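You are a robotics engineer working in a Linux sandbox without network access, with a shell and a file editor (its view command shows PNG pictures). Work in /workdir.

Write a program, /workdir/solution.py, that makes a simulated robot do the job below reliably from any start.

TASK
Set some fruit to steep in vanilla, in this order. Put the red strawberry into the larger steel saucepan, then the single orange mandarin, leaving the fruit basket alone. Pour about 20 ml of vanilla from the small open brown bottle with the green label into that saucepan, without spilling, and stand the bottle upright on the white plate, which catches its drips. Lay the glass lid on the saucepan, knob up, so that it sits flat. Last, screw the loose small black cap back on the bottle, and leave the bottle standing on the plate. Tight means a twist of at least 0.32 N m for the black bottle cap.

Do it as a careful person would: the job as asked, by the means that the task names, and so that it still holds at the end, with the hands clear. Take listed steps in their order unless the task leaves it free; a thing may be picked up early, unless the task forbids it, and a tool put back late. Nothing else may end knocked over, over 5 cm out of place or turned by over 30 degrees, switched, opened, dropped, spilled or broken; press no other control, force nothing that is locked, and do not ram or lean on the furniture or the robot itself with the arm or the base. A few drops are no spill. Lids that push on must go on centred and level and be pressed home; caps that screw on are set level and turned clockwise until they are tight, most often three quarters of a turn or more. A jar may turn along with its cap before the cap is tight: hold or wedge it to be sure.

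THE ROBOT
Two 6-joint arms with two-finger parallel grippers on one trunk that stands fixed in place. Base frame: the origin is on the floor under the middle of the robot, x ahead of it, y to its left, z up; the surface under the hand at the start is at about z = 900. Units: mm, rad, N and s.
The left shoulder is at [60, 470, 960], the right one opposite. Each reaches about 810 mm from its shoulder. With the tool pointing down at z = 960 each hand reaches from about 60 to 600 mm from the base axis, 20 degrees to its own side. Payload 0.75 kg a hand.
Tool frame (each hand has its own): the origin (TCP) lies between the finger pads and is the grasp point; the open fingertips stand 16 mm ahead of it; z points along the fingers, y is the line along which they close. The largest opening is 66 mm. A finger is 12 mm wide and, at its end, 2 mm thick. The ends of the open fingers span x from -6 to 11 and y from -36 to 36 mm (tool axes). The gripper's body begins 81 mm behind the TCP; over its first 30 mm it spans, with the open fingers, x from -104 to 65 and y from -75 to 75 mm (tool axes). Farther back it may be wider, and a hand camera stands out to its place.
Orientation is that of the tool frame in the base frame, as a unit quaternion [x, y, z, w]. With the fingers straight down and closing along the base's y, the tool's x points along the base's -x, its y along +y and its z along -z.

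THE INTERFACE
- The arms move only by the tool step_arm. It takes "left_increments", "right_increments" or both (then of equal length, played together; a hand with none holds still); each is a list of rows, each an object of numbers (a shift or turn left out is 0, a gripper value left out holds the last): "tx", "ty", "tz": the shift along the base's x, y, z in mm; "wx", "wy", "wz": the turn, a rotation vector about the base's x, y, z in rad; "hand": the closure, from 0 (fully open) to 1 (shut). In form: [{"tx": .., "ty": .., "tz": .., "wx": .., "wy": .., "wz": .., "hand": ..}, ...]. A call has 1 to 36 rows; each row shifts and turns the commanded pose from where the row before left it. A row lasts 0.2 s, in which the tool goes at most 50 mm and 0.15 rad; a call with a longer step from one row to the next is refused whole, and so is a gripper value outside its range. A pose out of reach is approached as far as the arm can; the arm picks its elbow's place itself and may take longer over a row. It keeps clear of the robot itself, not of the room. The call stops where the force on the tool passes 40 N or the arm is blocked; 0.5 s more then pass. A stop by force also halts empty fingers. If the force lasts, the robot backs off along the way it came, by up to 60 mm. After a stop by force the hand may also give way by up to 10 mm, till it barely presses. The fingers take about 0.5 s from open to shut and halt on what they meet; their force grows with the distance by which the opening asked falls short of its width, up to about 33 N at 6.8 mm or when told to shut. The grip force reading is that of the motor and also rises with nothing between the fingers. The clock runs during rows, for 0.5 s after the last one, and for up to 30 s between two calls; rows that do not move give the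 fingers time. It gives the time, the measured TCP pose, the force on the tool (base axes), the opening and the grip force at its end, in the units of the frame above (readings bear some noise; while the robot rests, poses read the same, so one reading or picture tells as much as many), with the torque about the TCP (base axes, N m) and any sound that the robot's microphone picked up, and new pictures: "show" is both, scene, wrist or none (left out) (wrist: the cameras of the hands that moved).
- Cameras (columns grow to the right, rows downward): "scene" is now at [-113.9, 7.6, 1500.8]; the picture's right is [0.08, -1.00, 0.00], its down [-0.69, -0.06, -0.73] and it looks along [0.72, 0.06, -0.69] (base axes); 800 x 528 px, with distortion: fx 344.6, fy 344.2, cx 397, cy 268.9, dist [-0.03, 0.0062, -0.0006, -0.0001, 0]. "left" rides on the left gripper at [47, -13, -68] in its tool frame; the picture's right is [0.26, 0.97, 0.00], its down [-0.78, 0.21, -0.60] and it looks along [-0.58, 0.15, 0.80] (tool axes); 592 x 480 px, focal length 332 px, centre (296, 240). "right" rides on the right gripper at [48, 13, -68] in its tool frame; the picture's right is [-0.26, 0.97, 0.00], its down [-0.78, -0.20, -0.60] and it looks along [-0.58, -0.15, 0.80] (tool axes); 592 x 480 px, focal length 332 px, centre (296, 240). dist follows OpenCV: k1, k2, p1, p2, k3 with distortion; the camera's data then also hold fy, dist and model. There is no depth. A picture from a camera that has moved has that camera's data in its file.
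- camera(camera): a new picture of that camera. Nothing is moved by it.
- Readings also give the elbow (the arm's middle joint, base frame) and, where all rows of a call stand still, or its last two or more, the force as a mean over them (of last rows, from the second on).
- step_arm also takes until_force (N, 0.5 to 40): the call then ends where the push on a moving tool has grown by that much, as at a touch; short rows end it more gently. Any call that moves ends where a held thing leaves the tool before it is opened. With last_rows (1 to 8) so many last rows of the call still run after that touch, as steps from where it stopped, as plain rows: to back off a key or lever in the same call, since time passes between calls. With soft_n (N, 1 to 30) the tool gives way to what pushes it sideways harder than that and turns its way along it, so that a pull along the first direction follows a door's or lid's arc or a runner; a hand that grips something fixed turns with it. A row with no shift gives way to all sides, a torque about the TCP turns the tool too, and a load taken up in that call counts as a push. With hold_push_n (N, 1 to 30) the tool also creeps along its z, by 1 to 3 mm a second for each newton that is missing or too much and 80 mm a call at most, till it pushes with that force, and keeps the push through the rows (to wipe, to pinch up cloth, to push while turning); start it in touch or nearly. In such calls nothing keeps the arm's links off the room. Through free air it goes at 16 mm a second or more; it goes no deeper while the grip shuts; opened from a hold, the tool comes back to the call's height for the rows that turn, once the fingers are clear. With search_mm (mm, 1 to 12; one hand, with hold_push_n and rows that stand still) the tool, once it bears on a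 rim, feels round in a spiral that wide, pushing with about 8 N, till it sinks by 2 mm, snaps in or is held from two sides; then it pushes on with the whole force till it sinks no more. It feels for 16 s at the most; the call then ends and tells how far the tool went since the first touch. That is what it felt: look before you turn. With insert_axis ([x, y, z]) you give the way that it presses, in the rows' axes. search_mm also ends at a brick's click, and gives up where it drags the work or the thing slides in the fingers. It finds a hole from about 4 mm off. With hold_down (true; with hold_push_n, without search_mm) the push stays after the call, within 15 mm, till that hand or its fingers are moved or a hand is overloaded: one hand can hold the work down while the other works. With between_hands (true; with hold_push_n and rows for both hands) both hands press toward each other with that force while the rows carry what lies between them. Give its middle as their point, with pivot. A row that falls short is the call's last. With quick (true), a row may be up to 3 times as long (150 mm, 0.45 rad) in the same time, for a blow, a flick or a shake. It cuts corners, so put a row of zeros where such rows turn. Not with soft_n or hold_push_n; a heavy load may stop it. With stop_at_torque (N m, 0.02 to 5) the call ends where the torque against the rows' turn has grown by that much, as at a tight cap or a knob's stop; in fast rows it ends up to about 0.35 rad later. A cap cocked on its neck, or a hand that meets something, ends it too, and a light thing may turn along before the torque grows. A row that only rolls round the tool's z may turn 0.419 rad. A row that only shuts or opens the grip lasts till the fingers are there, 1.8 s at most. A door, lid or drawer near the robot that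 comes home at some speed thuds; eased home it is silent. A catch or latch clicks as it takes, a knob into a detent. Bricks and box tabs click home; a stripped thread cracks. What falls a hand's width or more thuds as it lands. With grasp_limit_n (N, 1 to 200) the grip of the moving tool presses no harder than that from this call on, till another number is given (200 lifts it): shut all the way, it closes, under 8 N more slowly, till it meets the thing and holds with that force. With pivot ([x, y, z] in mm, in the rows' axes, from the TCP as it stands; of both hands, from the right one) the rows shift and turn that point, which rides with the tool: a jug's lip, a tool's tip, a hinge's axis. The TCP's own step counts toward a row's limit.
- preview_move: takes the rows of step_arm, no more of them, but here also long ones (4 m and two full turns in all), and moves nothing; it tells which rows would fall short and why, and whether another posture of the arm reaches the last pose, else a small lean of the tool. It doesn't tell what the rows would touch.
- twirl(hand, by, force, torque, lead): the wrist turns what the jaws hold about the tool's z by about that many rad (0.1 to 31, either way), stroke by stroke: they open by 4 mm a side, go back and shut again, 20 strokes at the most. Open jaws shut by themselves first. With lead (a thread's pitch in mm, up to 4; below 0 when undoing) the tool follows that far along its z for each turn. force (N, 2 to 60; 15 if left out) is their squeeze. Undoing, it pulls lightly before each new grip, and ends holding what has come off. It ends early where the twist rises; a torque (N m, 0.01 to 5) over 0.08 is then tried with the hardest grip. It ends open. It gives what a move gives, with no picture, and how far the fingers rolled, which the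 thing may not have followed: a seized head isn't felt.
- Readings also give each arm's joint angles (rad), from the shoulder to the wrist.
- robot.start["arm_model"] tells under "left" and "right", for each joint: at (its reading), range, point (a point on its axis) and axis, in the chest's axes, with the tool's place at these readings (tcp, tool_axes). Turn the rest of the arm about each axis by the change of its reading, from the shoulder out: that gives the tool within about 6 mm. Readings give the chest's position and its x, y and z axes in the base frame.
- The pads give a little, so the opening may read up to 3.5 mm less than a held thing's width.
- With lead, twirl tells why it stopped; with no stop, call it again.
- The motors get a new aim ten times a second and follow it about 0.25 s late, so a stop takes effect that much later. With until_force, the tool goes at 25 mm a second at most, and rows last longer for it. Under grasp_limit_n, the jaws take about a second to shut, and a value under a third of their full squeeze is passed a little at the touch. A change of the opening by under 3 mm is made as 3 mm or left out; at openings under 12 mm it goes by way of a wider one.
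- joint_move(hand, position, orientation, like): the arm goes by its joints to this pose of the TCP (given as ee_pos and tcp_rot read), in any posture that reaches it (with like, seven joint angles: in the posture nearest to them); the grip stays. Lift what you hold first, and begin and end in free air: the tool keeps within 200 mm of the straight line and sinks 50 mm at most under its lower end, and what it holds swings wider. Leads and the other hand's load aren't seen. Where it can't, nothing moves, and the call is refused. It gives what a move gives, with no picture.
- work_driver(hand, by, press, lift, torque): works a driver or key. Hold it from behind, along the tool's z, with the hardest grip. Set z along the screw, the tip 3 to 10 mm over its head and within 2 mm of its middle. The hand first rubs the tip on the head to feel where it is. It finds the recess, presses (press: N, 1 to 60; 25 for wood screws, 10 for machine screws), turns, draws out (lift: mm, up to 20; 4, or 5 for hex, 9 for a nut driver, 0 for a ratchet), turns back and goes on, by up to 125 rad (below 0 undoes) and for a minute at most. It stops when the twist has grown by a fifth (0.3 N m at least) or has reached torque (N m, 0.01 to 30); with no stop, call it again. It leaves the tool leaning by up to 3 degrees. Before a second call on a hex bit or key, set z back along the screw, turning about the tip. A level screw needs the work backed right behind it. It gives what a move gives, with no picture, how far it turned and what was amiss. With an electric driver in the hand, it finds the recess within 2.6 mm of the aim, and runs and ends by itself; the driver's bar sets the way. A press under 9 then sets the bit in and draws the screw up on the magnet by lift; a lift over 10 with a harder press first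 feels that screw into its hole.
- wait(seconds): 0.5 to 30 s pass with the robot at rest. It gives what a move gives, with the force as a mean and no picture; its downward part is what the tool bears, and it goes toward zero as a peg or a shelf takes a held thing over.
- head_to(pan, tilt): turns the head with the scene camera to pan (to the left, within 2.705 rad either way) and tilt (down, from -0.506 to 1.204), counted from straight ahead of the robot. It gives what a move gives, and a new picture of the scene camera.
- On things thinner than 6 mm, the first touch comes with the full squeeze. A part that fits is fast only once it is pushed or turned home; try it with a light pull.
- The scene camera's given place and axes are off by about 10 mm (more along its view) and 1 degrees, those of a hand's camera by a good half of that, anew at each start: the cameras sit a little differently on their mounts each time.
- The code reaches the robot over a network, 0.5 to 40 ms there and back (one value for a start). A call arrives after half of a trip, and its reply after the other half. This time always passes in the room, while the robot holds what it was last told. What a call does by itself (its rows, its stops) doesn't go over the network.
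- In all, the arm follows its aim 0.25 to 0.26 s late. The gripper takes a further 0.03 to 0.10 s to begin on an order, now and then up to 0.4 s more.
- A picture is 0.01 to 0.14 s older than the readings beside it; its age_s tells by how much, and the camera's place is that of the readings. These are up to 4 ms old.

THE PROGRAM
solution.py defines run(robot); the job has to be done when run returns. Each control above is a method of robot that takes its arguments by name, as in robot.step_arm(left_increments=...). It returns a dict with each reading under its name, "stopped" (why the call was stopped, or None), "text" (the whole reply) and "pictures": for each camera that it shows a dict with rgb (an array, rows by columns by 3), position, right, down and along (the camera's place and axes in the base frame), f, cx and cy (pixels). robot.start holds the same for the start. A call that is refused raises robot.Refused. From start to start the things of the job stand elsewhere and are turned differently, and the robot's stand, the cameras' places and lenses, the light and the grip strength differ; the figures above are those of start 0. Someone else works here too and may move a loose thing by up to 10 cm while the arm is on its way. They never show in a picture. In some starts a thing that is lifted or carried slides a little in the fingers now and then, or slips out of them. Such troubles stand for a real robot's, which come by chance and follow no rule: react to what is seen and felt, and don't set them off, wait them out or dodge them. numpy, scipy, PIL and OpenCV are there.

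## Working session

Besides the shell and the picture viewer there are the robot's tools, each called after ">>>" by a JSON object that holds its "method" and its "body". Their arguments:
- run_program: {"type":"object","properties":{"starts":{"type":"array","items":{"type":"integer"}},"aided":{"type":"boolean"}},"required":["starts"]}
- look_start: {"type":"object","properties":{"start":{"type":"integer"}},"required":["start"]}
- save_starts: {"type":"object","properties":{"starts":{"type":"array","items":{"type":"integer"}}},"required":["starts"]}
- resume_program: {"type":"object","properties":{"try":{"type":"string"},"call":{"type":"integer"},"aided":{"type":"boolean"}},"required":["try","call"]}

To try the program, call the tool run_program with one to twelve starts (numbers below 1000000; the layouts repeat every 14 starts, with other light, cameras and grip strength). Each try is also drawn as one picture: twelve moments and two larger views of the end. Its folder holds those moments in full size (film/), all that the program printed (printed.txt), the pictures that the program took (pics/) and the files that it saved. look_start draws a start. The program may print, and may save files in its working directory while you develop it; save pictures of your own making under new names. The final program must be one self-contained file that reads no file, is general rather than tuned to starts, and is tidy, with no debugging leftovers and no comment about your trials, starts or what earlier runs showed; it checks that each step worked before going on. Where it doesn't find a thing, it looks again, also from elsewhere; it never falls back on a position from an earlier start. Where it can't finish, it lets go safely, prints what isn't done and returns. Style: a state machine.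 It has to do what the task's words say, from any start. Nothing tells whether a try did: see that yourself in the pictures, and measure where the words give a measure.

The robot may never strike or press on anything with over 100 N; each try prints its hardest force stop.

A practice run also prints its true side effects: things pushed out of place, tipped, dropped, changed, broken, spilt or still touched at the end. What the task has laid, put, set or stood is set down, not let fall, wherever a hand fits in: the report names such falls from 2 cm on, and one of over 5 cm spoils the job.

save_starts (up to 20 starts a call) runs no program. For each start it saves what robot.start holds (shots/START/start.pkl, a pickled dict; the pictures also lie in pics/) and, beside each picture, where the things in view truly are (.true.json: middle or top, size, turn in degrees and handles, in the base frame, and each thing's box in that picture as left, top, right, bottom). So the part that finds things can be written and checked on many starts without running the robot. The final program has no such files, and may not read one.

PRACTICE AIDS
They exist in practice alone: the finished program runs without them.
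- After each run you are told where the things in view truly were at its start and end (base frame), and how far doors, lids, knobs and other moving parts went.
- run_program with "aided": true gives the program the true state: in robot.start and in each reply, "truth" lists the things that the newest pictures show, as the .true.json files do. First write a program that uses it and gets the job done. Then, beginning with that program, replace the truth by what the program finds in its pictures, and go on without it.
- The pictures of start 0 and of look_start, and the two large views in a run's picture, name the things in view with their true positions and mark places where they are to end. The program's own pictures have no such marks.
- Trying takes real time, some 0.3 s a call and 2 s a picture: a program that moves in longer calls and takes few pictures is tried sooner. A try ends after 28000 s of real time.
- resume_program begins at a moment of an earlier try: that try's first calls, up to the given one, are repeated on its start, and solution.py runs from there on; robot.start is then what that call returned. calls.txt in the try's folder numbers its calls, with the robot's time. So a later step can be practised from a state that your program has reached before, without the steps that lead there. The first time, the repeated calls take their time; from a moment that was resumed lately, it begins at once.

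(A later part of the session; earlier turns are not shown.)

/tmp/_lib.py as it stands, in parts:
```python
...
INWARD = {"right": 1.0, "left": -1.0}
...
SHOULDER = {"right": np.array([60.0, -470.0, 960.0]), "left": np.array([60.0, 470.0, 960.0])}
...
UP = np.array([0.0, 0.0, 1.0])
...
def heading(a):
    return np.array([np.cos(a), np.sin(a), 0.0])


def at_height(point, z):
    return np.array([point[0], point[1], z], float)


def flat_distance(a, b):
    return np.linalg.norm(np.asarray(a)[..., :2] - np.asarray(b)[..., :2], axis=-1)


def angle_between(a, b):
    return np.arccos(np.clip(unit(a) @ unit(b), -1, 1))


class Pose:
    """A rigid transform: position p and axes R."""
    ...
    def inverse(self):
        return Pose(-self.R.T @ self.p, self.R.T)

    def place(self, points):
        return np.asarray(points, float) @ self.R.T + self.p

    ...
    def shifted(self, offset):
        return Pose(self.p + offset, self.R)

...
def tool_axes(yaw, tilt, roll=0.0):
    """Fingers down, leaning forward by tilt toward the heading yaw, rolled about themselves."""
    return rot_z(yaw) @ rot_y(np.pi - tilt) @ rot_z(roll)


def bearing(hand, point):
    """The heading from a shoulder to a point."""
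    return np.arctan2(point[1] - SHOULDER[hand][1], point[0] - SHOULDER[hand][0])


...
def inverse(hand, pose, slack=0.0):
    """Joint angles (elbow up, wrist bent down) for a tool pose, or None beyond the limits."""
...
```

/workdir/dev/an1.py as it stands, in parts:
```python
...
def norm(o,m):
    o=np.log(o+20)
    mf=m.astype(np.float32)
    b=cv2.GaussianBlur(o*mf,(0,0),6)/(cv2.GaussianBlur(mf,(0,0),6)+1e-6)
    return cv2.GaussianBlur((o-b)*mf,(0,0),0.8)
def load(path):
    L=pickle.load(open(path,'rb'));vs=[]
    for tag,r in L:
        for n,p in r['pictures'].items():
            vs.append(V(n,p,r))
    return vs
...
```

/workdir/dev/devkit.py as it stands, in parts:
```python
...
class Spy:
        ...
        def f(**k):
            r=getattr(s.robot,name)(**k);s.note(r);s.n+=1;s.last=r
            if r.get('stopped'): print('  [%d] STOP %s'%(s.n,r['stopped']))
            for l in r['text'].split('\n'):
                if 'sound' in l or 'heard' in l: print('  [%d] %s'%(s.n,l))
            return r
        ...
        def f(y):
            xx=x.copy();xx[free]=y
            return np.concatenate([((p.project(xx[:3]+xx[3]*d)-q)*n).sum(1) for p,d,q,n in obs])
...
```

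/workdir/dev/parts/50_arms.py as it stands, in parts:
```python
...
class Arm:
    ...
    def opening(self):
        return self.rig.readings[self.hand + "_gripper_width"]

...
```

```bash
cd /workdir; cat dev/parts/20_pictures.py dev/parts/30_map.py
```

```text
# ----------------------------------------------------------------------------------------------
# Pictures, and where the hand cameras sit on the hands
# ----------------------------------------------------------------------------------------------

NOMINAL_MOUNT = {
    hand: Pose([47.7, 12.65 * s, -67.7], Rotation.from_matrix(np.transpose(
        [[-0.2557 * s, 0.9668, 0.0], [-0.7755, -0.2052 * s, -0.5971], [-0.5772, -0.1526 * s, 0.8022]]
    )).as_matrix()) for hand, s in INWARD.items()}

# The three outline edges of a finger that its camera sees: back, inner side and tip (tool frame,
# y counted from the half opening), with the number of points probed on each.
FINGER_EDGES = ((np.array([[9.32, 4.09, 10.5], [14.36, 14.95, -14.5]]), 16),
                (np.array([[-3.17, 0.43, 10.5], [-15.85, 3.95, -24.5]]), 22),
                (np.array([[4.1, -0.03, 15.42], [-1.9, -0.03, 15.08]]), 6))
FINGER_CORNERS = np.array([[8.4, 0, 15.6], [8.4, 2.5, 15.6], [-1.6, 0, 15.1], [-1.6, 2.5, 15.1],
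                           [19, 6, -38], [19, 24, -38], [-22, 5, -42], [-22, 26, -42],
                           [28, 6, -50], [28, 27, -50], [-30, 8, -62], [-30, 28, -62]])


def sample(image, uv):
    return map_coordinates(image, [uv[..., 1], uv[..., 0]], order=1, mode="nearest")


class Picture:
    """An undistorted picture with the pose of its camera."""

    def __init__(self, data, hand=None, opening=MAX_OPENING):
        self.hand, self.opening = hand, opening
        self.f, self.centre = float(data["f"]), np.array([data["cx"], data["cy"]], float)
        self.K = np.array([[self.f, 0, data["cx"]], [0, self.f, data["cy"]], [0, 0, 1.0]])
        self.rgb = np.ascontiguousarray(data["rgb"], np.uint8)
        if "dist" in data:
            lens = self.K.copy()
            lens[1, 1] = data.get("fy", self.f)
            self.rgb = cv2.undistort(self.rgb, lens, np.array(data["dist"], float), None, self.K)
        self.grey = cv2.cvtColor(self.rgb, cv2.COLOR_RGB2GRAY).astype(np.float32)
        axes = np.stack([data["right"], data["down"], data["along"]], 1)
        self.pose = Pose(data["position"], Rotation.from_matrix(axes).as_matrix())
        self.clear = np.ones(self.grey.shape, bool)
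        self.located = False

    def project(self, points, pose=None):
        seen = (pose or self.pose).local(points)
        return seen[..., :2] / np.maximum(seen[..., 2:], 1e-3) * self.f + self.centre

    def rays(self, uv):
        flat = (np.asarray(uv, float) - self.centre) / self.f
        return np.concatenate([flat, np.ones_like(flat[..., :1])], -1) @ self.pose.R.T

    def on_level(self, uv, z=COUNTER):
        rays = self.rays(uv)
        return self.pose.p + rays * (z - self.pose.p[2]) / np.minimum(rays[..., 2:], -1e-3)

    def shows(self, uv, border=2):
        """Which pixel positions lie in the picture and are not behind a finger."""
        height, width = self.grey.shape
        inside = np.all((uv >= border) & (uv <= np.array([width, height]) - 1 - border), -1)
        at = np.where(inside[..., None], np.round(uv), 0).astype(int)
        return inside & self.clear[at[..., 1], at[..., 0]]

    def mask_fingers(self, mount):
        mask = np.zeros(self.grey.shape, np.uint8)
        for side in (-1, 1):
            corners = (FINGER_CORNERS + [0, self.opening / 2, 0]) * [1, side, 1]
            uv = np.clip(self.project(corners, mount), -4000, 4000).astype(np.int32)
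            for part in (uv[:8], uv[4:]):
                cv2.fillConvexPoly(mask, cv2.convexHull(part), 1)
        self.clear = cv2.dilate(mask, np.ones((7, 7), np.uint8)) == 0

    def from_above(self, image, z, low, size, pitch):
        """The image as seen on the level z: columns along x, rows along y, from the corner low."""
        level = np.array([[pitch, 0, low[0]], [0, pitch, low[1]], [0, 0, z]], float)
        level[:, 2] -= self.pose.p
        return cv2.warpPerspective(image, self.K @ self.pose.R.T @ level, tuple(int(n) for n in size),
                                   flags=cv2.INTER_LINEAR | cv2.WARP_INVERSE_MAP)


def strongest_edges(image, uv, normals, reach):
    """Along each normal: the offset of the steepest rise of the image, and its slope."""
    steps = np.arange(-reach, reach + 0.01, 0.25)
    slope = 4 * np.gradient(sample(image, uv[:, None] + steps[:, None] * normals[:, None]), axis=1)
    peak = slope.max(1)
    near = np.abs(steps - steps[slope.argmax(1)][:, None]) < 2
    weight = np.clip(slope - 0.5 * peak[:, None], 0, None) * near
    return (weight * steps).sum(1) / (weight.sum(1) + 1e-9), peak


def calibrate_mount(hand, pictures):
    """The camera's pose in the tool frame, from the outlines of the fingers against the wall."""
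    nominal = NOMINAL_MOUNT[hand]
    edges = []
    for picture in pictures:
        smooth = cv2.GaussianBlur(picture.grey, (0, 0), 0.7)
        slopes = np.gradient(cv2.GaussianBlur(np.log(smooth + 25), (0, 0), 3))
        for side in (-1, 1):
            for index, (ends, count) in enumerate(FINGER_EDGES):
                points = np.linspace(*(ends + [0, picture.opening / 2, 0]) * [1, side, 1], count)
                along = unit(np.diff(picture.project(points[[0, -1]], nominal), axis=0)[0])
                normal = np.array([-along[1], along[0]]) * side * (1 if index else -1)
                rise = np.clip(slopes[1] * normal[0] + slopes[0] * normal[1], -0.05, 0.08)
                edges.append((picture, smooth, rise, points, normal))
    grid = np.mgrid[-16:16.1:1, -16:16.1:1, -16:16.1:2].reshape(3, -1).T
    score = sum(sample(rise, picture.project(points - grid[:, None], nominal)).mean(1)
                for picture, _, rise, points, _ in edges)
    step = np.r_[grid[np.argmax(score)], 0, 0, 0]

    def misfit(x):
        gaps = []
        for picture, ends, found in seen:
            a, b = picture.project(ends, nominal.nudged(x))
            gaps.append((found - a) @ (unit(b - a)[::-1] * [1, -1]))
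        return np.r_[np.concatenate(gaps), x[:3] / 25, x[3:] / 0.035]

    for reach in (10, 5, 3):
        seen = []
        for picture, smooth, _, points, normal in edges:
            uv = picture.project(points, nominal.nudged(step))
            offset, slope = strongest_edges(smooth, uv, np.tile(normal, (len(uv), 1)), reach)
            good = (slope > 3) & picture.shows(uv, 8)
            seen.append((picture, points[[0, -1]], (uv + offset[:, None] * normal)[good]))
        step = least_squares(misfit, step, loss="cauchy", f_scale=reach / 6, x_scale="jac").x
    if np.sum(np.abs(misfit(step)) < 0.7) < 0.7 * sum(len(edge[3]) for edge in edges):
        raise Trouble(f"the {hand} camera does not see its fingers clearly")
    return nominal.nudged(step)


# ----------------------------------------------------------------------------------------------
# The speckles of the counter as a map, which tells where a hand camera truly is
# ----------------------------------------------------------------------------------------------

MAP_LOW, MAP_HIGH = np.array([200.0, -800.0]), np.array([950.0, 850.0])
POSE_SPREAD = np.array([5.0, 5.0, 5.0, 0.04, 0.04, 0.04])


class Speckles:
    """Features of the counter: places, directions, descriptors and how blurred each was seen."""

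    def __init__(self, xy=np.zeros((0, 2)), angle=(), look=np.zeros((0, 128), np.float32), blur=()):
        self.xy, self.angle, self.look, self.blur = xy, np.array(angle), look, np.array(blur)

    def __getitem__(self, index):
        return Speckles(self.xy[index], self.angle[index], self.look[index], self.blur[index])

    def __add__(self, other):
        return Speckles(np.r_[self.xy, other.xy], np.r_[self.angle, other.angle],
                        np.r_[self.look, other.look], np.r_[self.blur, other.blur])

    def points(self):
        return np.c_[self.xy, np.full(len(self.xy), COUNTER)]


def pixel_footprint(picture, points):
    """How many mm of the counter one pixel covers at these points, in the worse direction."""
    offset = points - picture.pose.p
    depth = offset @ picture.pose.R[:, 2]
    size = depth / picture.f * np.linalg.norm(offset, axis=-1) / max(picture.pose.p[2] - COUNTER, 1)
    return np.where(depth > 10, size, np.inf)


def find_speckles(picture):
    """SIFT features of the picture laid flat on the counter at 1 mm a pixel."""
    grid = np.mgrid[MAP_LOW[0]:MAP_HIGH[0]:10, MAP_LOW[1]:MAP_HIGH[1]:10, COUNTER:COUNTER + 1]
    grid = grid.reshape(3, -1).T
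    grid = grid[(pixel_footprint(picture, grid) < 2.2) & picture.shows(picture.project(grid))]
    if len(grid) < 15:
        return Speckles()
    low = grid[:, :2].min(0) - 10
    size = (grid[:, :2].max(0) + 10 - low).astype(int)
    fine = picture.from_above(picture.grey, COUNTER, low - 1 / 3, 3 * size, 1 / 3)
    flat = np.log(cv2.resize(fine, tuple(size), interpolation=cv2.INTER_AREA) + 20)
    rows, columns = np.indices(flat.shape)
    points = np.stack([columns + low[0], rows + low[1], np.full(flat.shape, COUNTER)], -1)
    valid = picture.from_above(picture.clear.astype(np.float32), COUNTER, low, size, 1.0) > 0.99
    valid = (valid & (pixel_footprint(picture, points) < 2.2)).astype(np.float32)
    mean = cv2.GaussianBlur(flat * valid, (0, 0), 6) / (cv2.GaussianBlur(valid, (0, 0), 6) + 1e-6)
    detail = cv2.GaussianBlur((flat - mean) * valid, (0, 0), 0.7)
    contrast = 30 / max(1.48 * np.median(np.abs(detail[valid > 0])), 0.02)
    image = np.clip(detail * contrast + 100, 0, 255).astype(np.uint8)
    sift = cv2.SIFT_create(3500, contrastThreshold=0.025, enable_precise_upscale=True)
    keys, looks = sift.detectAndCompute(image, cv2.erode(valid.astype(np.uint8), np.ones((9, 9))))
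    if looks is None:
        return Speckles()
    found = Speckles(np.array([k.pt for k in keys]) + low, [k.angle for k in keys], looks)
    found.blur = pixel_footprint(picture, found.points())
    return found


def match_speckles(a, b, gate):
    """Index pairs of features that look alike and agree on one distortion of the counter."""
    first, second = [], []
    if len(a.xy) and len(b.xy):
        cells = np.floor(a.xy / 60).astype(int)
        for cell in np.unique(cells, axis=0):
            i = np.flatnonzero(np.all(cells == cell, 1))
            j = np.flatnonzero(np.all(np.abs(b.xy - (cell + 0.5) * 60) < 30 + gate, 1))
            if len(j) < 2:
                continue
            unlike = 2 * 512.0**2 - 2 * a.look[i] @ b.look[j].T
            unlike[np.abs((a.angle[i, None] - b.angle[j] + 180) % 360 - 180) > 25] = 1e7
            best = j[unlike.argmin(1)]
            elsewhere = flat_distance(b.xy[best, None], b.xy[j]) > 2
            good = unlike.min(1) < np.minimum(0.62 * np.where(elsewhere, unlike, 1e7).min(1), 260**2)
            first.extend(i[good])
            second.extend(best[good])
    first, second = np.array(first, int), np.array(second, int)
    if len(first) >= 12:
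        warp, agree = cv2.findHomography(a.xy[first], b.xy[second], cv2.USAC_MAGSAC, 1.0)
        if warp is not None and agree.sum() >= 12:
            return first[agree.ravel() > 0], second[agree.ravel() > 0]
    return first[:0], second[:0]


def counter_jacobian(picture, points):
    """How the counter points that pixels look at move when the camera's pose is nudged."""
    arm = points - picture.pose.p
    moves = np.zeros((len(points), 3, 6))
    moves[:, :, :3] = np.eye(3)
    moves[:, :, 3:] = np.cross(np.eye(3), arm[:, None]).transpose(0, 2, 1)
    return moves[:, :2] - (arm[:, :2] / arm[:, 2:])[:, :, None] * moves[:, 2:]


class CounterMap:
    def __init__(self, pictures):
        """Adjusts the poses of overlapping pictures till they agree on the counter."""
        guesses = [picture.pose for picture in pictures]
        for gate in (70, 6):
            found = [find_speckles(picture) for picture in pictures]
            pixels = [picture.project(own.points()) for picture, own in zip(pictures, found)]
            links = []
            for a in range(len(pictures)):
                for b in range(a):
                    i, j = match_speckles(found[a], found[b], gate)
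                    if len(i):
                        noise = 0.1 + 0.15 * np.hypot(found[a].blur[i], found[b].blur[j])
                        links.append((a, b, pixels[a][i], pixels[b][j], noise))
            self.adjust(pictures, guesses, links)
        self.speckles = Speckles()
        for index, (picture, own, uv) in enumerate(zip(pictures, found, pixels)):
            picture.located = sum(len(link[4]) for link in links if index in link[:2]) > 60
            if picture.located:
                own.xy = picture.on_level(uv)[:, :2]
                self.speckles += own

    @staticmethod
    def adjust(pictures, guesses, links):
        for tolerance in (100, 100, 20, 8, 3, 2, 2, 2):
            weight = np.tile(POSE_SPREAD**-2, len(pictures))
            normal = np.diag(weight)
            pull = weight * np.concatenate([p.pose.step_to(g) for p, g in zip(pictures, guesses)])
            for a, b, uv_a, uv_b, noise in links:
                at_a, at_b = pictures[a].on_level(uv_a), pictures[b].on_level(uv_b)
                gap = (at_b - at_a)[:, :2] / noise[:, None]
                J = np.concatenate([counter_jacobian(pictures[a], at_a),
                                    -counter_jacobian(pictures[b], at_b)], 2) / noise[:, None, None]
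                # Gaps count relative to the cameras' height, or the map would gain by shrinking.
                height = pictures[a].pose.p[2] + pictures[b].pose.p[2] - 2 * COUNTER
                J[:, :, [2, 8]] += gap[:, :, None] / height
                trust = 1 / (1 + (gap**2).sum(1) / tolerance**2)
                index = np.r_[6 * a:6 * a + 6, 6 * b:6 * b + 6]
                normal[np.ix_(index, index)] += np.einsum("n,nij,nik->jk", trust, J, J)
                pull[index] += np.einsum("n,nij,ni->j", trust, J, gap)
            for picture, step in zip(pictures, np.linalg.solve(normal, pull).reshape(-1, 6)):
                picture.pose = picture.pose.nudged(step)

    def locate(self, picture):
        """Corrects the picture's guessed pose; what it shows for the first time joins the map."""
        guess = picture.pose
        own = find_speckles(picture)
        uv = picture.project(own.points())
        i, j = match_speckles(own, self.speckles, 40)
        if not len(i):
            return
        noise = 0.1 + 0.15 * np.hypot(own.blur[i], self.speckles.blur[j])
        for tolerance in (100, 100, 10, 3, 2, 2):
            points = picture.on_level(uv[i])
            gap = (self.speckles.xy[j] - points[:, :2]) / noise[:, None]
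            J = counter_jacobian(picture, points) / noise[:, None, None]
            trust = 1 / (1 + (gap**2).sum(1) / tolerance**2)
            normal = np.diag(POSE_SPREAD**-2) + np.einsum("n,nij,nik->jk", trust, J, J)
            pull = picture.pose.step_to(guess) / POSE_SPREAD**2 + np.einsum("n,nij,ni->j", trust, J, gap)
            picture.pose = picture.pose.nudged(np.linalg.solve(normal, pull))
        picture.spread = np.sqrt(np.diag(np.linalg.inv(normal)))
        picture.matches = len(i)
        picture.located = (np.sum(trust > 0.4) >= 12 and np.all(picture.spread < POSE_SPREAD / 5)
                           and np.all(np.abs(guess.step_to(picture.pose)) < 4 * POSE_SPREAD))
        if not picture.located:
            picture.pose = guess
        elif np.all(picture.spread < POSE_SPREAD / 40):
            own.xy = picture.on_level(uv)[:, :2]
            self.speckles += own[cKDTree(own.xy[i]).query(own.xy)[0] > 8]
```

```bash
cd /workdir; cat dev/parts/50_arms.py dev/devkit.py dev/e4.py dev/exp.sh dev/lib.py dev/t1.py
```

```text
# ----------------------------------------------------------------------------------------------
# The arms
# ----------------------------------------------------------------------------------------------

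DEAD_BAND = np.array([0.002, 0.016, 0.008, 0.002, 0.002, 0.002])
SAG = np.array([0.0, 0.014, 0.007, 0.0, 0.002, 0.0])
OFFSET_SPREAD = np.array([0.01, 0.008, 0.008, 0.04, 0.02, 0.03])
ROW_KEYS = ("tx", "ty", "tz", "wx", "wy", "wz")
MAX_ROWS = 36


def jacobian(hand, q):
    pose = forward(hand, q)
    return np.transpose([pose.step_to(forward(hand, q + 1e-5 * d)) / 1e-5 for d in np.eye(6)])


def eased(count):
    """Shares of a move after each row, gentle at both ends."""
    t = np.arange(1, count + 1) / count
    return t - 0.7 * np.sin(2 * np.pi * t) / (2 * np.pi)


class Rig:
    """The robot, its latest readings and the map that its cameras go by."""

    def __init__(self, robot):
        self.robot, self.readings, self.map = robot, dict(robot.start), None
        self.arms = {hand: Arm(self, hand) for hand in HANDS}

    def call(self, control, **arguments):
        try:
            reply = getattr(self.robot, control)(**arguments)
        except self.robot.Refused as refusal:
            raise Trouble(f"{control} was refused: {refusal}") from refusal
        self.readings.update(reply)
        return reply


class Arm:
    """One arm. Its poses are true ones: the readings corrected by what its camera has seen."""

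    def __init__(self, rig, hand):
        self.rig, self.hand = rig, hand
        self.mount = NOMINAL_MOUNT[hand]
        self.offset = np.zeros(6)    # true joint angles less their readings
        self.rest = np.zeros(3)      # the position error that those offsets leave
        self.wound = np.zeros(6)     # where each joint stands in its friction's dead band

    @property
    def joints(self):
        return read_joints(self.rig.readings, self.hand) + self.offset

    @property
    def pose(self):
        return forward(self.hand, self.joints).shifted(self.rest)

    @property
    def opening(self):
        return self.rig.readings[self.hand + "_gripper_width"]

    def solve(self, pose):
        q = inverse(self.hand, pose.shifted(-self.rest), slack=1.0)
        if q is None:
            raise Trouble(f"the {self.hand} arm cannot reach {np.round(pose.p)}")
        return q

    def picture(self):
        reply = self.rig.call("camera", camera=self.hand)
        picture = Picture(reply["pictures"][self.hand], self.hand, self.opening)
        picture.pose = self.pose @ self.mount
        picture.mask_fingers(self.mount)
        return picture

    def look(self):
        """A picture whose pose, and the arm's with it, is corrected on the counter's speckles."""
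        picture = self.picture()
        self.rig.map.locate(picture)
        if picture.located:
            self.believe(picture.pose @ self.mount.inverse())
        return picture

    def believe(self, pose):
        weight = 1 / np.array([0.7, 0.7, 0.7, 0.001, 0.001, 0.001])
        for _ in range(2):
            J = jacobian(self.hand, self.joints) * weight[:, None]
            error = forward(self.hand, self.joints).step_to(pose) * weight
            self.offset = self.offset + np.linalg.solve(J.T @ J + np.diag(OFFSET_SPREAD**-2), J.T @ error)
        self.rest = pose.p - forward(self.hand, self.joints).p

    def play(self, path, still=1, **options):
        """Leads the joints through the path, a row for each entry, ahead by their friction."""
        first = previous = self.joints
        wound = self.wound
        aims = [previous + wound - SAG]
        for q in path:
            ahead = np.where(np.abs(q - previous) > 0.0004, np.sign(q - previous) * DEAD_BAND, wound)
            if len(aims) == 1 and abs(ahead[1] - wound[1]) > 0.008:
                aims.append(previous + ahead - SAG)
            aims.append(q + ahead - SAG)
            previous, wound = q, ahead
        poses = [forward(self.hand, aim - self.offset) for aim in aims]
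        rows = []
        for step in (a.step_to(b) for a, b in zip(poses, poses[1:])):
            parts = int(max(np.linalg.norm(step[:3]) / 49, np.linalg.norm(step[3:]) / 0.147)) + 1
            rows += [dict(zip(ROW_KEYS, map(float, step / parts)))] * parts
        rows += [{}] * still
        for begin in range(0, len(rows), MAX_ROWS):
            reply = self.rig.call("step_arm", **{self.hand + "_increments": rows[begin:begin + MAX_ROWS]},
                                  **options)
            if reply["stopped"]:
                self.wound = np.zeros(6)
                return reply["stopped"]
        self.wound = np.clip(wound + previous - self.joints, -DEAD_BAND, DEAD_BAND)
        return None

    def rows_for(self, goal, speed):
        step = self.pose.step_to(goal)
        return int(max(np.linalg.norm(step[:3]) / (0.2 * speed), np.linalg.norm(step[3:]) * 700 / speed)) + 1

    def swing(self, goal, speed=150):
        """Goes to the pose by the joints' shortest way."""
        start, end = self.joints, self.solve(goal)
        count = max(self.rows_for(goal, speed), int(np.abs(end - start).max() * 1000 / speed))
        return self.play([start + share * (end - start) for share in eased(count)])

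    def line(self, goal, speed=100, **options):
        """Goes to the pose in a straight line."""
        start = self.pose
        step = start.step_to(goal)
        shares = eased(self.rows_for(goal, speed))
        return self.play([self.solve(start.nudged(share * step)) for share in shares], **options)

    def settle(self, goal, within=1.0, tries=5):
        """Creeps up to a near pose, leaving the smallest corrections to the wrist."""
        weight = 1 / np.array([1, 1, 1, 0.012, 0.012, 0.012])
        for _ in range(tries):
            error = self.pose.step_to(goal) * weight
            if np.linalg.norm(error[:3]) < within and np.linalg.norm(error[3:]) < max(within, 1):
                break
            J = jacobian(self.hand, self.joints) * weight[:, None]
            reluctance = np.array([100, 150, 60, 15, 15, 15.0])
            step = np.linalg.solve(J.T @ J + np.diag(reluctance**2), J.T @ error)
            step[np.abs(step) < 0.0008] = 0
            if self.play([self.joints + step / 2, self.joints + step]):
                break
        return np.linalg.norm(self.pose.p - goal.p)

    def grip(self, opening, force=200, rows=3):
        """Opens or shuts the fingers; returns the opening at which they come to rest."""
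        closure = float(np.clip(1 - opening / MAX_OPENING, 0, 1))
        self.rig.call("step_arm", **{self.hand + "_increments": [{"hand": closure}] + [{}] * rows},
                      grasp_limit_n=force)
        return self.opening


import pickle, os, time
np.set_printoptions(precision=2,suppress=True,linewidth=200)
class Spy:
    def __init__(s,robot): s.robot=robot;s.start=robot.start;s.Refused=robot.Refused;s.truth={};s.n=0;s.note(robot.start);s.notes=[]
    def note(s,r):
        for t in r.get('truth',[]) or []: s.truth[t['name']]=t
    def __getattr__(s,name):
        def f(**k):
            r=getattr(s.robot,name)(**k);s.note(r);s.n+=1;s.last=r
            if r.get('stopped'): print('  [%d] STOP %s'%(s.n,r['stopped']))
            for l in r['text'].split('\n'):
                if 'sound' in l or 'heard' in l: print('  [%d] %s'%(s.n,l))
            return r
        return f
KEEP=[]
def keep(tag,*x): KEEP.append((tag,)+x);return x[0]
def dump(rig=None):
    for k in KEEP:
        for p in k:
            if isinstance(p,Picture): p.grey=None
    pickle.dump([tuple({**x.__dict__,'pose':(x.pose.p,x.pose.R),'clear':np.packbits(x.clear)} if isinstance(x,Picture) else (x.p,x.R) if isinstance(x,Pose) else x for x in k) for k in KEEP],open('keep.pkl','wb'))
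def park(arm): arm.swing(polar_pose(arm.hand,-INWARD[arm.hand]*0.1,230,1180,0),200)
def startup(rig):
    P=[]
    for h,arm in rig.arms.items():
        s=INWARD[h];arm.swing(polar_pose(h,s*0.35,380,1220,1.25),200);pics=[]
        for o in (66,46,26):
            arm.grip(o);pics.append(arm.picture())
        for p in pics: p.clear[:]=True
        arm.mount=calibrate_mount(h,pics);arm.grip(66);park(arm)
    for h,arm in rig.arms.items():
        s=INWARD[h]
        for yaw in (0.25,0.6,0.95): arm.swing(polar_pose(h,s*yaw,330,1130,-0.1),200);P.append(arm.picture())
        for yaw in (0.9,0.6,0.3): arm.swing(polar_pose(h,s*yaw,600,1130,0.8,s*2.95),200);P.append(arm.picture())
        park(arm)
    rig.map=CounterMap(P)
    for arm in rig.arms.values():
        arm.swing(polar_pose(arm.hand,INWARD[arm.hand]*0.4,330,1130,0),200);arm.look()
    return P
def circ(pics,c,r,z,pol=-1,free=[0,1],reach=(10,4,2.5)):
    x=np.array([c[0],c[1],z,r],float);a=np.linspace(0,2*np.pi,120,endpoint=False);D=np.c_[np.cos(a),np.sin(a),0*a]
    for re in reach:
        obs=[]
        for p in pics:
            uv=p.project(x[:3]+x[3]*D);t=unit(np.roll(uv,-1,0)-np.roll(uv,1,0));n=t[:,::-1]*[1,-1]
            n*=np.sign(((uv-uv.mean(0))*n).sum(1))[:,None]
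            off,sl=strongest_edges(pol*cv2.GaussianBlur(p.grey,(0,0),0.6),uv,n,re)
            ok=p.shows(uv,10)&(sl>8)
            if ok.sum()>20: obs.append((p,D[ok],(uv+off[:,None]*n)[ok],n[ok]))
        def f(y):
            xx=x.copy();xx[free]=y
            return np.concatenate([((p.project(xx[:3]+xx[3]*d)-q)*n).sum(1) for p,d,q,n in obs])
        x[free]=least_squares(f,x[free],loss='cauchy',f_scale=re/6).x
    return x[:3]
def tomap(spy,P):
    T=spy.truth;pan=T['saucepan'];src=np.array([T['side plate']['centre'][:2],(np.array(pan['centre'])-83*heading(np.radians(pan['yaw'])))[:2],T['saucepan lid']['centre'][:2]])
    dst=np.array([circ(P,c,r,z)[:2] for c,r,z in zip(src,(100,89.2,89.9),(920.4,992.7,910.7))])
    a=src@[1,1j];b=dst@[1,1j];k=np.vdot(a-a.mean(),b-b.mean())/np.vdot(a-a.mean(),a-a.mean())
    def f(name):
        c=spy.truth[name]['centre'];w=(c[0]+1j*c[1]-a.mean())*k+b.mean();return np.array([w.real,w.imag,c[2]])
    return f,dst
def aim_camera(arm,eye,target,roll=0.0):
    "tool pose with the camera at eye looking at target"
    d=unit(np.array(target,float)-eye);R=tool_axes(np.arctan2(d[1],d[0]),0,roll);a=R@arm.mount.R[:,2]
    yaw=np.arctan2(d[1],d[0]);best=least_squares(lambda x:tool_axes(x[0],x[1],roll)@arm.mount.R[:,2]-d,[yaw,0.5]).x
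    R=tool_axes(*best,roll);return Pose(eye-R@arm.mount.p,R)
def run(robot):
    spy=Spy(robot);rig=Rig(spy)
    try: body(rig,spy)
    finally: dump()
def body(rig,spy):
    P=startup(rig);where,(plate,pan,lid)=tomap(spy,P)
    R,L=rig.arms['right'],rig.arms['left']
    bottle=at_height(where('vanilla extract bottle'),900);print(spy.truth['vanilla extract bottle'])
    yaw=bearing('right',bottle);G=Pose(bottle+[0,0,50],tool_axes(yaw,np.radians(60)))
    pre=G.shifted(-70*G.R[:,2]+[0,0,10])
    R.swing(pre.shifted([0,0,80]));R.look();R.line(pre);p=keep('pre',R.look());print(p.located,R.pose.step_to(pre),R.settle(pre))
    R.line(G,50);print(R.pose.step_to(G));p=keep('at',R.look());print(p.located,R.pose.step_to(G),R.settle(G))
    print('grip',R.grip(0),rig.readings['right_grip_force']);p=keep('held',R.look())
    held=R.pose.inverse()@Pose(bottle)
    R.line(G.shifted([0,0,130]),50);p=keep('lifted',R.look());print(spy.truth['vanilla extract bottle'],R.pose.place(held.place([0,0,62])))
    # observer
    eye=at_height(pan,1120)+130*heading(bearing('left',pan)+np.pi+0.1)
    L.swing(aim_camera(L,eye,at_height(pan,985)));keep('obs',L.look())
    rb=bearing('right',pan);a=heading(rb-0.35);m=np.cross(UP,a)
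    mouth=at_height(pan,1065)-15*heading(rb)
    def pourpose(psi):
        Rt=tool_axes(rb-0.35,np.radians(75),-psi);R0=tool_axes(rb-0.35,np.radians(75),-1.45)
        return Pose(mouth-R0@held.place([0,0,123.5]),Rt)
    print([inverse('right',pourpose(x)) for x in (0,1.4)])
    R.swing(pourpose(0).shifted([0,0,40]),80);R.line(pourpose(0.8),60);R.settle(pourpose(0.8))
    print('lift',(R.pose@held).R[:,2],m)
    rig.call('head_to',pan=0.05,tilt=0.7)
    for k in range(30):
        R.play([R.joints-[0,0,0,0,0,0.035]],still=3)
        th=np.degrees(angle_between((R.pose@held).R[:,2],UP))
        p=keep('pour',L.picture(),th,R.pose@held)
        if k%3==0: keep('own',R.look(),th)
        T=spy.truth
        print(k,'th %.1f'%th,'t',rig.readings['time'],[{a:b for a,b in T[n].items() if a not in('name','size','box','handles','foot_top_z','yaw')} for n in ('vanilla extract bottle','saucepan')])
    R.line(pourpose(0.3),60);keep('after',L.picture())
    R.swing(G.shifted([0,0,130]),80);R.line(G.shifted([0,0,10]),50);R.look();R.line(G,20);R.grip(66);R.line(pre);print(spy.truth)
#!/bin/bash
cd /workdir/dev; cat parts/[1-6]*.py devkit.py $1 > ../solution.py
import glob,pickle,time,os
_src=''.join(open(f).read() for f in sorted(glob.glob('/workdir/dev/parts/*.py')))
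open('/tmp/_lib.py','w').write(_src)
exec(compile(_src,'/tmp/_lib.py','exec'))
np.set_printoptions(precision=2,suppress=True,linewidth=200)
def save(rgb,path='/tmp/a.png'): cv2.imwrite(path,np.ascontiguousarray(rgb[...,::-1]))
def tile(ims,cols,scale=1.0):
    ims=list(ims)
    while len(ims)%cols: ims.append(np.zeros_like(ims[0]))
    im=np.vstack([np.hstack(ims[k:k+cols]) for k in range(0,len(ims),cols)])
    return cv2.resize(im,None,fx=scale,fy=scale,interpolation=cv2.INTER_AREA if scale<1 else cv2.INTER_CUBIC)
def loadkeep(path):
    out=[]
    for k in pickle.load(open(path,'rb')):
        row=[]
        for x in k:
            if isinstance(x,dict) and 'rgb' in x and 'pose' in x:
                p=Picture.__new__(Picture);p.__dict__.update(x);p.pose=Pose(*x['pose']);p.grey=cv2.cvtColor(p.rgb,cv2.COLOR_RGB2GRAY).astype(np.float32);p.clear=np.unpackbits(x['clear'])[:p.grey.size].reshape(p.grey.shape)>0;x=p
            elif isinstance(x,tuple) and len(x)==2 and getattr(x[1],'shape',0)==(3,3): x=Pose(*x)
            row.append(x)
        out.append(row)
    return out
from lib import *
def prep(s):
    L=pickle.load(open(f'../runs/005_start{s}/log.pkl','rb'))
    mounts={}
    for h in HANDS:
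        mounts[h]=calibrate_mount(h,[Picture(r['pictures'][h],h,r[h+'_gripper_width']) for t,r in L if t=='fing' and r['h']==h])
    P=[]
    for t,r in L:
        if t=='survey':
            h=r['h'];p=Picture(r['pictures'][h],h);p.q=read_joints(r,h);p.pose=forward(h,p.q)@mounts[h];p.mask_fingers(mounts[h]);P.append(p)
    m=CounterMap(P)
    truth={}
    for t,r in L:
        for th in r.get('truth',[]): truth.setdefault(th['name'],th)
    scene=[Picture(r['pictures']['scene']) for t,r in L if t=='scene'][0]
    return dict(mounts=mounts,P=P,map=m,truth=truth,scene=scene)
if __name__=='__main__':
  A={}
  for s in (0,1,2,5,6,8,9,13):
    t=time.time();d=A[s]=prep(s)
    print('start',s,'t %.1f'%(time.time()-t),len(d['map'].speckles.xy),sum(p.located for p in d['P']))
    for h in HANDS:
        P=[p for p in d['P'] if p.hand==h]
        E=np.array([forward(h,p.q).step_to(p.pose@d['mounts'][h].inverse()) for p in P]);E[:,3:]*=57.3
        def res(x):
            e=np.array([(forward(h,p.q+x[:6])@Pose(x[9:12],rot(x[12:15]))).shifted(x[6:9]).step_to(p.pose@d['mounts'][h].inverse()) for p in P])
            return np.r_[(e/[1,1,1,.008,.008,.008]).ravel(),x[:6]/0.02,x[6:9]/3,x[9:12]/1.5,x[12:]/0.005]
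        x=least_squares(res,np.zeros(15)).x;r=res(x)[:36].reshape(6,6)*[1,1,1,.46,.46,.46]
        print(' ',h[0],'maxerr',np.abs(E).max(0),'dq',np.degrees(x[:6]),'tool',x[9:12],'res',np.sqrt((r**2).mean(0)))
  pickle.dump(A,open('/tmp/survey.pkl','wb'))
```

View /workdir/start0/pics/000_scene.png

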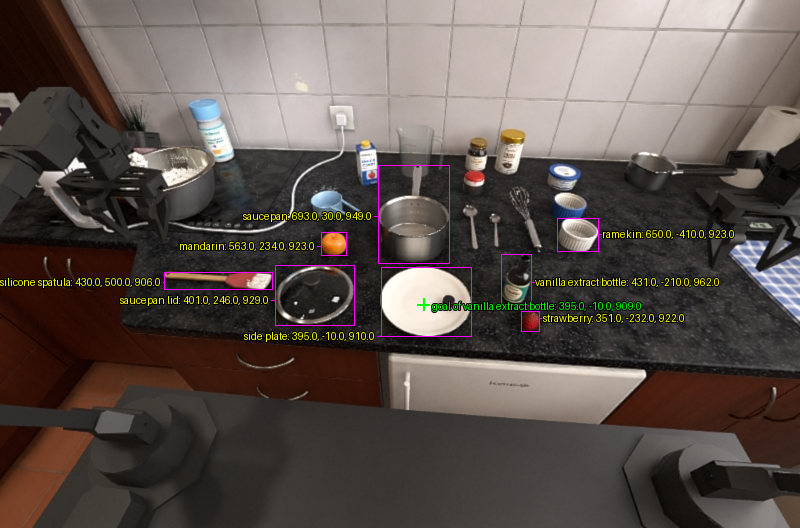

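```bash
cd /workdir; cat runs/006_start3/printed.txt; cat runs/006_start3/calls.txt | tail -12 | cut -c1-200; python3 - <<'E'
import pickle
s=pickle.load(open('shots/0/start.pkl','rb'))
for h in ('right',):
    print(s['arm_model'][h])
E
```

```text
{'name': 'vanilla extract bottle', 'centre': [500.0, -159.0, 962.0], 'size': [49.0, 49.0, 124.0], 'yaw': 170.0, 'tilt': 0, 'foot_top_z': [900.0, 1023.0]}
Traceback (most recent call last):
  File "solution.py", line 660, in run
    try: body(rig,spy)
         ~~~~^^^^^^^^^
  File "solution.py", line 668, in body
    R.swing(pre.shifted([0,0,80]));R.look();R.line(pre);p=keep('pre',R.look());print(p.located,R.pose.step_to(pre),R.settle(pre))
                                            ~~~~~~^^^^^
  File "solution.py", line 567, in line
    return self.play([self.solve(start.nudged(share * step)) for share in shares], **options)
                      ~~~~~~~~~~^^^^^^^^^^^^^^^^^^^^^^^^^^^^
  File "solution.py", line 500, in solve
    raise Trouble(f"the {self.hand} arm cannot reach {np.round(pose.p)}")
<run_path>.Trouble: the right arm cannot reach [ 449. -198. 1005.]
39 60.3 s camera
40 62.2 s step_arm
41 62.2 s camera
42 64.2 s step_arm
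43 64.2 s camera
44 70.3 s step_arm
45 78.2 s step_arm
46 78.2 s camera
47 80.6 s step_arm
48 80.6 s camera
49 84.7 s step_arm
50 84.7 s camera
{'at': [0.00017, -0.33545, 0.0, 1.58424, 0.00122, 1.90189, -0.00227], 'range': [[-3.05433, 3.05433], [-1.81514, 1.22173], [0.0, 0.0], [0.03491, 3.10669], [-3.05433, 3.05433], [-1.8326, 2.19911], [-3.05433, 3.05433]], 'point': [[60.0, -470.0, -48.1], [60.0, -470.0, 0.0], [60.0, -470.0, 0.0], [17.5, -470.0, 302.9], [207.2, -470.0, 366.2], [302.1, -470.0, 397.8], [301.1, -469.9, 293.1]], 'axis': [[0.0, 0.0, 1.0], [-0.0001, 1.0, 0.0], [0.0, 0.0, 0.0], [-0.0001, 1.0, 0.0], [0.9486, 0.0001, 0.3165], [-0.0005, 1.0, 0.0012], [-0.009, 0.0011, -1.0]], 'slides': [False, False, False, False, False, False, False], 'tcp': [300.3, -469.7, 198.1], 'tool_axes': [[-1.0, -0.0019, 0.0082], [-0.0019, 1.0, 0.0012], [-0.0082, 0.0011, -1.0]]}
```

```bash
cd /workdir/dev; sed -i "s/yaw=bearing('right',bottle);G=/yaw=bearing('right',bottle)-0.4;G=/" e4.py; ./exp.sh e4.py; python3 - <<'E'
from lib import *
b=np.array([500,-159,900.]);yaw=bearing('right',b)-0.4;G=Pose(b+[0,0,50],tool_axes(yaw,np.radians(60)))
pre=G.shifted(-70*G.R[:,2]+[0,0,10])
for p in (pre.shifted([0,0,80]),pre,G,G.shifted([0,0,130])): print(inverse('right',p))
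held=G.inverse()@Pose(b);pan=np.array([610,30,0.])
rb=bearing('right',pan);mouth=at_height(pan,1065)-15*heading(rb)
for psi in (0,.8,1.4,1.85):
    Rt=tool_axes(rb-0.35,np.radians(75),-psi);R0=tool_axes(rb-0.35,np.radians(75),-1.45)
    p=Pose(mouth-R0@held.place([0,0,123.5]),Rt);print(inverse('right',p),p.p,(p@held).place([0,0,123.5]),np.degrees(angle_between((p@held).R[:,2],UP)))
E
```

```text
[ 0.89 -0.04  1.9  -1.09  0.66  1.37]
[ 0.89  0.08  2.06 -1.46  0.58  1.81]
[ 0.79  0.3   1.91 -1.64  0.49  1.97]
[ 0.79  0.12  1.69 -0.98  0.6   1.21]
[ 0.73  0.81  0.85 -1.06  0.38  1.12] [ 653.82  -25.91 1048.08] [ 636.21  -33.11 1119.07] 15.000000000000018
[ 0.73  0.81  0.85 -1.06  0.38  0.32] [ 653.82  -25.91 1048.08] [ 614.32    7.27 1100.43] 44.5844940228762
[ 0.73  0.81  0.85 -1.06  0.38 -0.28] [ 653.82  -25.91 1048.08] [ 599.83   19.79 1068.04] 74.24110834756746
[ 0.73  0.81  0.85 -1.06  0.38 -0.73] [ 653.82  -25.91 1048.08] [ 593.62   15.59 1040.65] 95.80402645476647
```

>>> {"method": "run_program", "body": {"starts": [3], "aided": true}}

```text
start 3: the program crashed; ended at 106 s after 68 calls; force stops 0; side effects: vanilla bottle is still touched; picture: runs/007_start3/film.png
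truly, at the start (base frame, mm): strawberry middle [320.0, -243.0, 922.0], turned -131.0 degrees; saucepan middle [693.0, 30.0, 949.0], turned 0.0 degrees; mandarin middle [566.0, 181.0, 923.0], turned 89.0 degrees; vanilla extract bottle middle [500.0, -159.0, 962.0], turned 170.0 degrees; side plate middle [395.0, -10.0, 910.0], turned -90.0 degrees; saucepan lid middle [371.0, 237.0, 929.0], turned 81.0 degrees; silicone spatula middle [430.0, 500.0, 906.0], turned -90.0 degrees; ramekin middle [650.0, -410.0, 923.0], turned -90.0 degrees; hob power key middle [644.0, 505.0, 903.0], slid to -0.0 (shut 0.0, open 2.0); hob plus key middle [644.0, 542.0, 903.0], slid to -0.0 (shut 0.0, open 2.0); hob minus key middle [644.0, 570.0, 903.0], slid to -0.0 (shut 0.0, open 2.0)
truly, at the end (base frame, mm): strawberry middle [320.0, -243.0, 922.0], turned -131.0 degrees; saucepan middle [693.0, 30.0, 949.0], turned 0.0 degrees; mandarin middle [566.0, 181.0, 923.0], turned 89.0 degrees; vanilla extract bottle middle [501.0, -157.0, 1087.0], turned 171.0 degrees; side plate middle [395.0, -10.0, 910.0], turned -90.0 degrees; saucepan lid middle [371.0, 237.0, 929.0], turned 81.0 degrees; black bottle cap middle [395.0, -62.0, 914.0], turned -90.0 degrees; silicone spatula middle [430.0, 500.0, 906.0], turned -90.0 degrees; teaspoon middle [680.0, -200.0, 907.0], turned -4.0 degrees; spoon middle [690.0, -135.0, 909.0], turned 2.0 degrees; whisk middle [730.0, -290.0, 927.0], turned 3.0 degrees; top baking drawer middle [495.0, 365.0, 756.0], slid to 0.0 (shut 0.0, open 380.0); hob plus key middle [644.0, 542.0, 903.0], slid to -0.0 (shut 0.0, open 2.0); dial middle [890.0, -150.0, 948.0], turned to 0.0 degrees (shut 0.0, open 355.0); ramekin middle [780.0, -420.0, 923.0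], turned -90.0 degrees; measuring cup middle [704.0, 253.0, 928.0], turned -125.0 degrees
truly, parts that move: hob power key slides from 0 (shut) to 2 (open) mm: -0 at the start, -0 to -0 on the way, -0 at the end; hob plus key slides from 0 (shut) to 2 (open) mm: -0 at the start, -0 to -0 on the way, -0 at the end; hob minus key slides from 0 (shut) to 2 (open) mm: -0 at the start, -0 to -0 on the way, -0 at the end; dial turns from 0 (shut) to 355 (open) degrees: 0 at the start, 0 to 0 on the way, 0 at the end; top baking drawer slides from 0 (shut) to 380 (open) mm: 0 at the start, 0 to 0 on the way, 0 at the end; back right ring key slides from 0 (shut) to 2 (open) mm: -0 at the start, -0 to -0 on the way, -0 at the end; front right ring key slides from 0 (shut) to 2 (open) mm: -0 at the start, -0 to -0 on the way, -0 at the end; back left ring key slides from 0 (shut) to 2 (open) mm: -0 at the start, -0 to -0 on the way, -0 at the end
{'name': 'vanilla extract bottle', 'centre': [500.0, -159.0, 962.0], 'size': [49.0, 49.0, 124.0], 'yaw': 170.0, 'tilt': 0, 'foot_top_z': [900.0, 1023.0]}
True [-1.04 -1.12  7.98  0.02 -0.   -0.  ] 1.2732434475191994
[-1.66  0.31 -2.36 -0.01  0.   -0.  ]
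True [-1.75  0.41 -1.94 -0.01  0.    0.  ] 1.6102827027508453
grip 47.3 33.0
{'name': 'vanilla extract bottle', 'centre': [501.0, -157.0, 1087.0], 'size': [49.0, 49.0, 124.0], 'yaw': 171.0, 'tilt': 0, 'foot_top_z': [1025.0, 1149.0]} [ 498.84 -160.68 1086.36]
Traceback (most recent call last):
  File "solution.py", line 660, in run
    try: body(rig,spy)
         ~~~~^^^^^^^^^
  File "solution.py", line 675, in body
    L.swing(aim_camera(L,eye,at_height(pan,985)));keep('obs',L.look())
    ~~~~~~~^^^^^^^^^^^^^^^^^^^^^^^^^^^^^^^^^^^^^^
  File "solution.py", line 558, in swing
    start, end = self.joints, self.solve(goal)
                              ~~~~~~~~~~^^^^^^
  File "solution.py", line 500, in solve
    raise Trouble(f"the {self.hand} arm cannot reach {np.round(pose.p)}")
<run_path>.Trouble: the left arm cannot reach [ 546.   67. 1067.]
```

```bash
cd /workdir/dev; cat > parts/45_room.py <<'E'
# ----------------------------------------------------------------------------------------------
# The shape of the hand, and the room that it has
# ----------------------------------------------------------------------------------------------

# Cross sections (z, x from, x to, y from, y to) in the tool frame; a finger's y counts from the
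# half opening.
FINGER_SHAPE = ((15.5, -2, 9, 0, 3), (-14.5, -12, 15, 3, 15), (-38, -22, 19, 5, 24),
                (-50, -29, 28, 6, 29), (-62, -30, 24, 6, 29), (-76, -25, 20, 6, 29))
BODY_SHAPES = (((-77, -30, 25, -75, 75), (-103, -30, 25, -75, 75)),
               ((-100, -118, -30, -25, 25), (-140, -118, -30, -25, 25)),
               ((-103, -40, 20, -32, 32), (-200, -35, 35, -35, 35)))


def skin(sections, spacing):
    """Points on the sides and ends of a body given by rectangular cross sections."""
    sections = np.array(sections, float)
    levels = np.vstack([np.linspace(a, b, int((a[0] - b[0]) / spacing) + 1, endpoint=False)
                        for a, b in zip(sections, sections[1:])] + [sections[-1]])
    points = []
    for z, x0, x1, y0, y1 in levels:
        x, y = np.meshgrid(np.linspace(x0, x1, int((x1 - x0) / spacing) + 2),
                           np.linspace(y0, y1, int((y1 - y0) / spacing) + 2))
        outside = (x == x0) | (x == x1) | (y == y0) | (y == y1) | (z == levels[0, 0])
        points.append(np.c_[x[outside], y[outside], np.full(outside.sum(), z)])
    return np.vstack(points)


FINGER_SKIN = skin(FINGER_SHAPE, 10)
BODY_SKIN = np.vstack([skin(shape, 15) for shape in BODY_SHAPES])
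CAMERA_SKIN = skin(((-69, 40, 66, -13, 13), (-97, 40, 66, -13, 13)), 13)


def hand_skin(hand, opening):
    finger = FINGER_SKIN + [0, opening / 2, 0]
    return np.vstack([finger, finger * [1, -1, 1], BODY_SKIN, CAMERA_SKIN + [0, 15 * INWARD[hand], 0]])


def clearance(points, columns):
    """The least distance of the points from upright columns (x, y, radius, top)."""
    if not len(columns):
        return np.inf
    columns = np.asarray(columns, float)
    aside = flat_distance(points[:, None], columns) - columns[:, 2]
    above = points[:, 2:] - columns[:, 3]
    return np.where((aside > 0) & (above > 0), np.hypot(aside, above), np.maximum(aside, above)).min()


def at_ease(hand, pose):
    """Whether the arm reaches the pose well inside its limits and with its wrist not straight."""
    q = inverse(hand, pose)
    return q is not None and q[4] > 0.22
E
cat > t3.py <<'E'
from lib import *
import itertools
pts=hand_skin('left',45);print(len(pts))
def best(hand,D,width,below,margin=5,outside=False,rolls=(0,.4,.8,1.57,2.3,2.7,3.0),yaws=(0,)):
    pan=SHOULDER[hand]+[D,0,0];res=[]
    P=hand_skin(hand,width+8)
    for yaw,tilt,roll in itertools.product(yaws,np.radians(np.arange(0,61,2)),rolls):
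        R=tool_axes(yaw,tilt,roll);O=P@R.T;f=R@[3,0,10]
        for dx in np.arange(-(82-width/2-margin),82-width/2-margin,3):
            xy=pan[:2]+[dx,0]-f[:2]
            rho=np.linalg.norm(O[:,:2]+xy-pan[:2],axis=1)
            gap=np.maximum(82-rho,rho-89.5 if outside else -1)
            m=gap<margin
            z=(993+np.sqrt(margin**2-np.maximum(gap[m],0)**2)-O[m,2]).max()
            drop=z+f[2]-below-904
            if drop<3: z+=3-drop;drop=3
            if inverse(hand,Pose([*xy,z],R)) is not None: res.append((round(drop,1),round(np.degrees(tilt)),roll,round(dx),round(z),yaw))
    return min(res) if res else None
for D in (620,660,680,704,720,737,750,778):
    print(D,'straw',best('left',D,37,22),best('left',D,37,22,rolls=(0,)),best('left',D,37,22,outside=True),'mand',best('left',D,60,23),best('left',D,60,23,rolls=(0,)))
E
python3 t3.py
```

```text
795
620 straw (3, 8, 0, -22, 939, 0) (3, 8, 0, -22, 939, 0) (3, 8, 0, -22, 939, 0) mand (3, 14, 2.7, 10, 939, 0) (3, 18, 0, 16, 940, 0)
660 straw (np.float64(8.7), 40, 0, 56, 944, 0) (np.float64(8.7), 40, 0, 56, 944, 0) (np.float64(8.7), 40, 0, 56, 944, 0) mand (np.float64(12.8), 36, 0, 43, 950, 0) (np.float64(12.8), 36, 0, 43, 950, 0)
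680 straw (np.float64(26.5), 46, 0, 52, 962, 0) (np.float64(26.5), 46, 0, 52, 962, 0) (np.float64(23.0), 34, 3.0, 16, 956, 0) mand (np.float64(32.9), 28, 0, -14, 970, 0) (np.float64(32.9), 28, 0, -14, 970, 0)
704 straw (np.float64(38.4), 32, 0, -22, 974, 0) (np.float64(38.4), 32, 0, -22, 974, 0) (np.float64(35.0), 42, 3.0, 20, 966, 0) mand (np.float64(40.7), 34, 0, -17, 978, 0) (np.float64(40.7), 34, 0, -17, 978, 0)
720 straw (np.float64(45.1), 36, 0, -28, 981, 0) (np.float64(45.1), 36, 0, -28, 981, 0) (np.float64(42.1), 38, 0, -20, 978, 0) mand (np.float64(47.5), 38, 0, -20, 984, 0) (np.float64(47.5), 38, 0, -20, 984, 0)
737 straw (np.float64(52.0), 40, 0, -34, 988, 0) (np.float64(52.0), 40, 0, -34, 988, 0) (np.float64(47.0), 42, 0, -26, 982, 0) mand (np.float64(54.4), 42, 0, -26, 991, 0) (np.float64(54.4), 42, 0, -26, 991, 0)
750 straw (np.float64(56.5), 42, 0, -38, 992, 0) (np.float64(56.5), 42, 0, -38, 992, 0) (np.float64(50.2), 46, 0, -22, 985, 0) mand (np.float64(57.9), 44, 0, -32, 994, 0) (np.float64(57.9), 44, 0, -32, 994, 0)
778 straw (np.float64(66.0), 48, 0, -50, 1001, 0) (np.float64(66.0), 48, 0, -50, 1001, 0) (np.float64(59.0), 56, 0, -22, 993, 0) mand (np.float64(68.5), 50, 0, -47, 1004, 0) (np.float64(68.5), 50, 0, -47, 1004, 0)
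```

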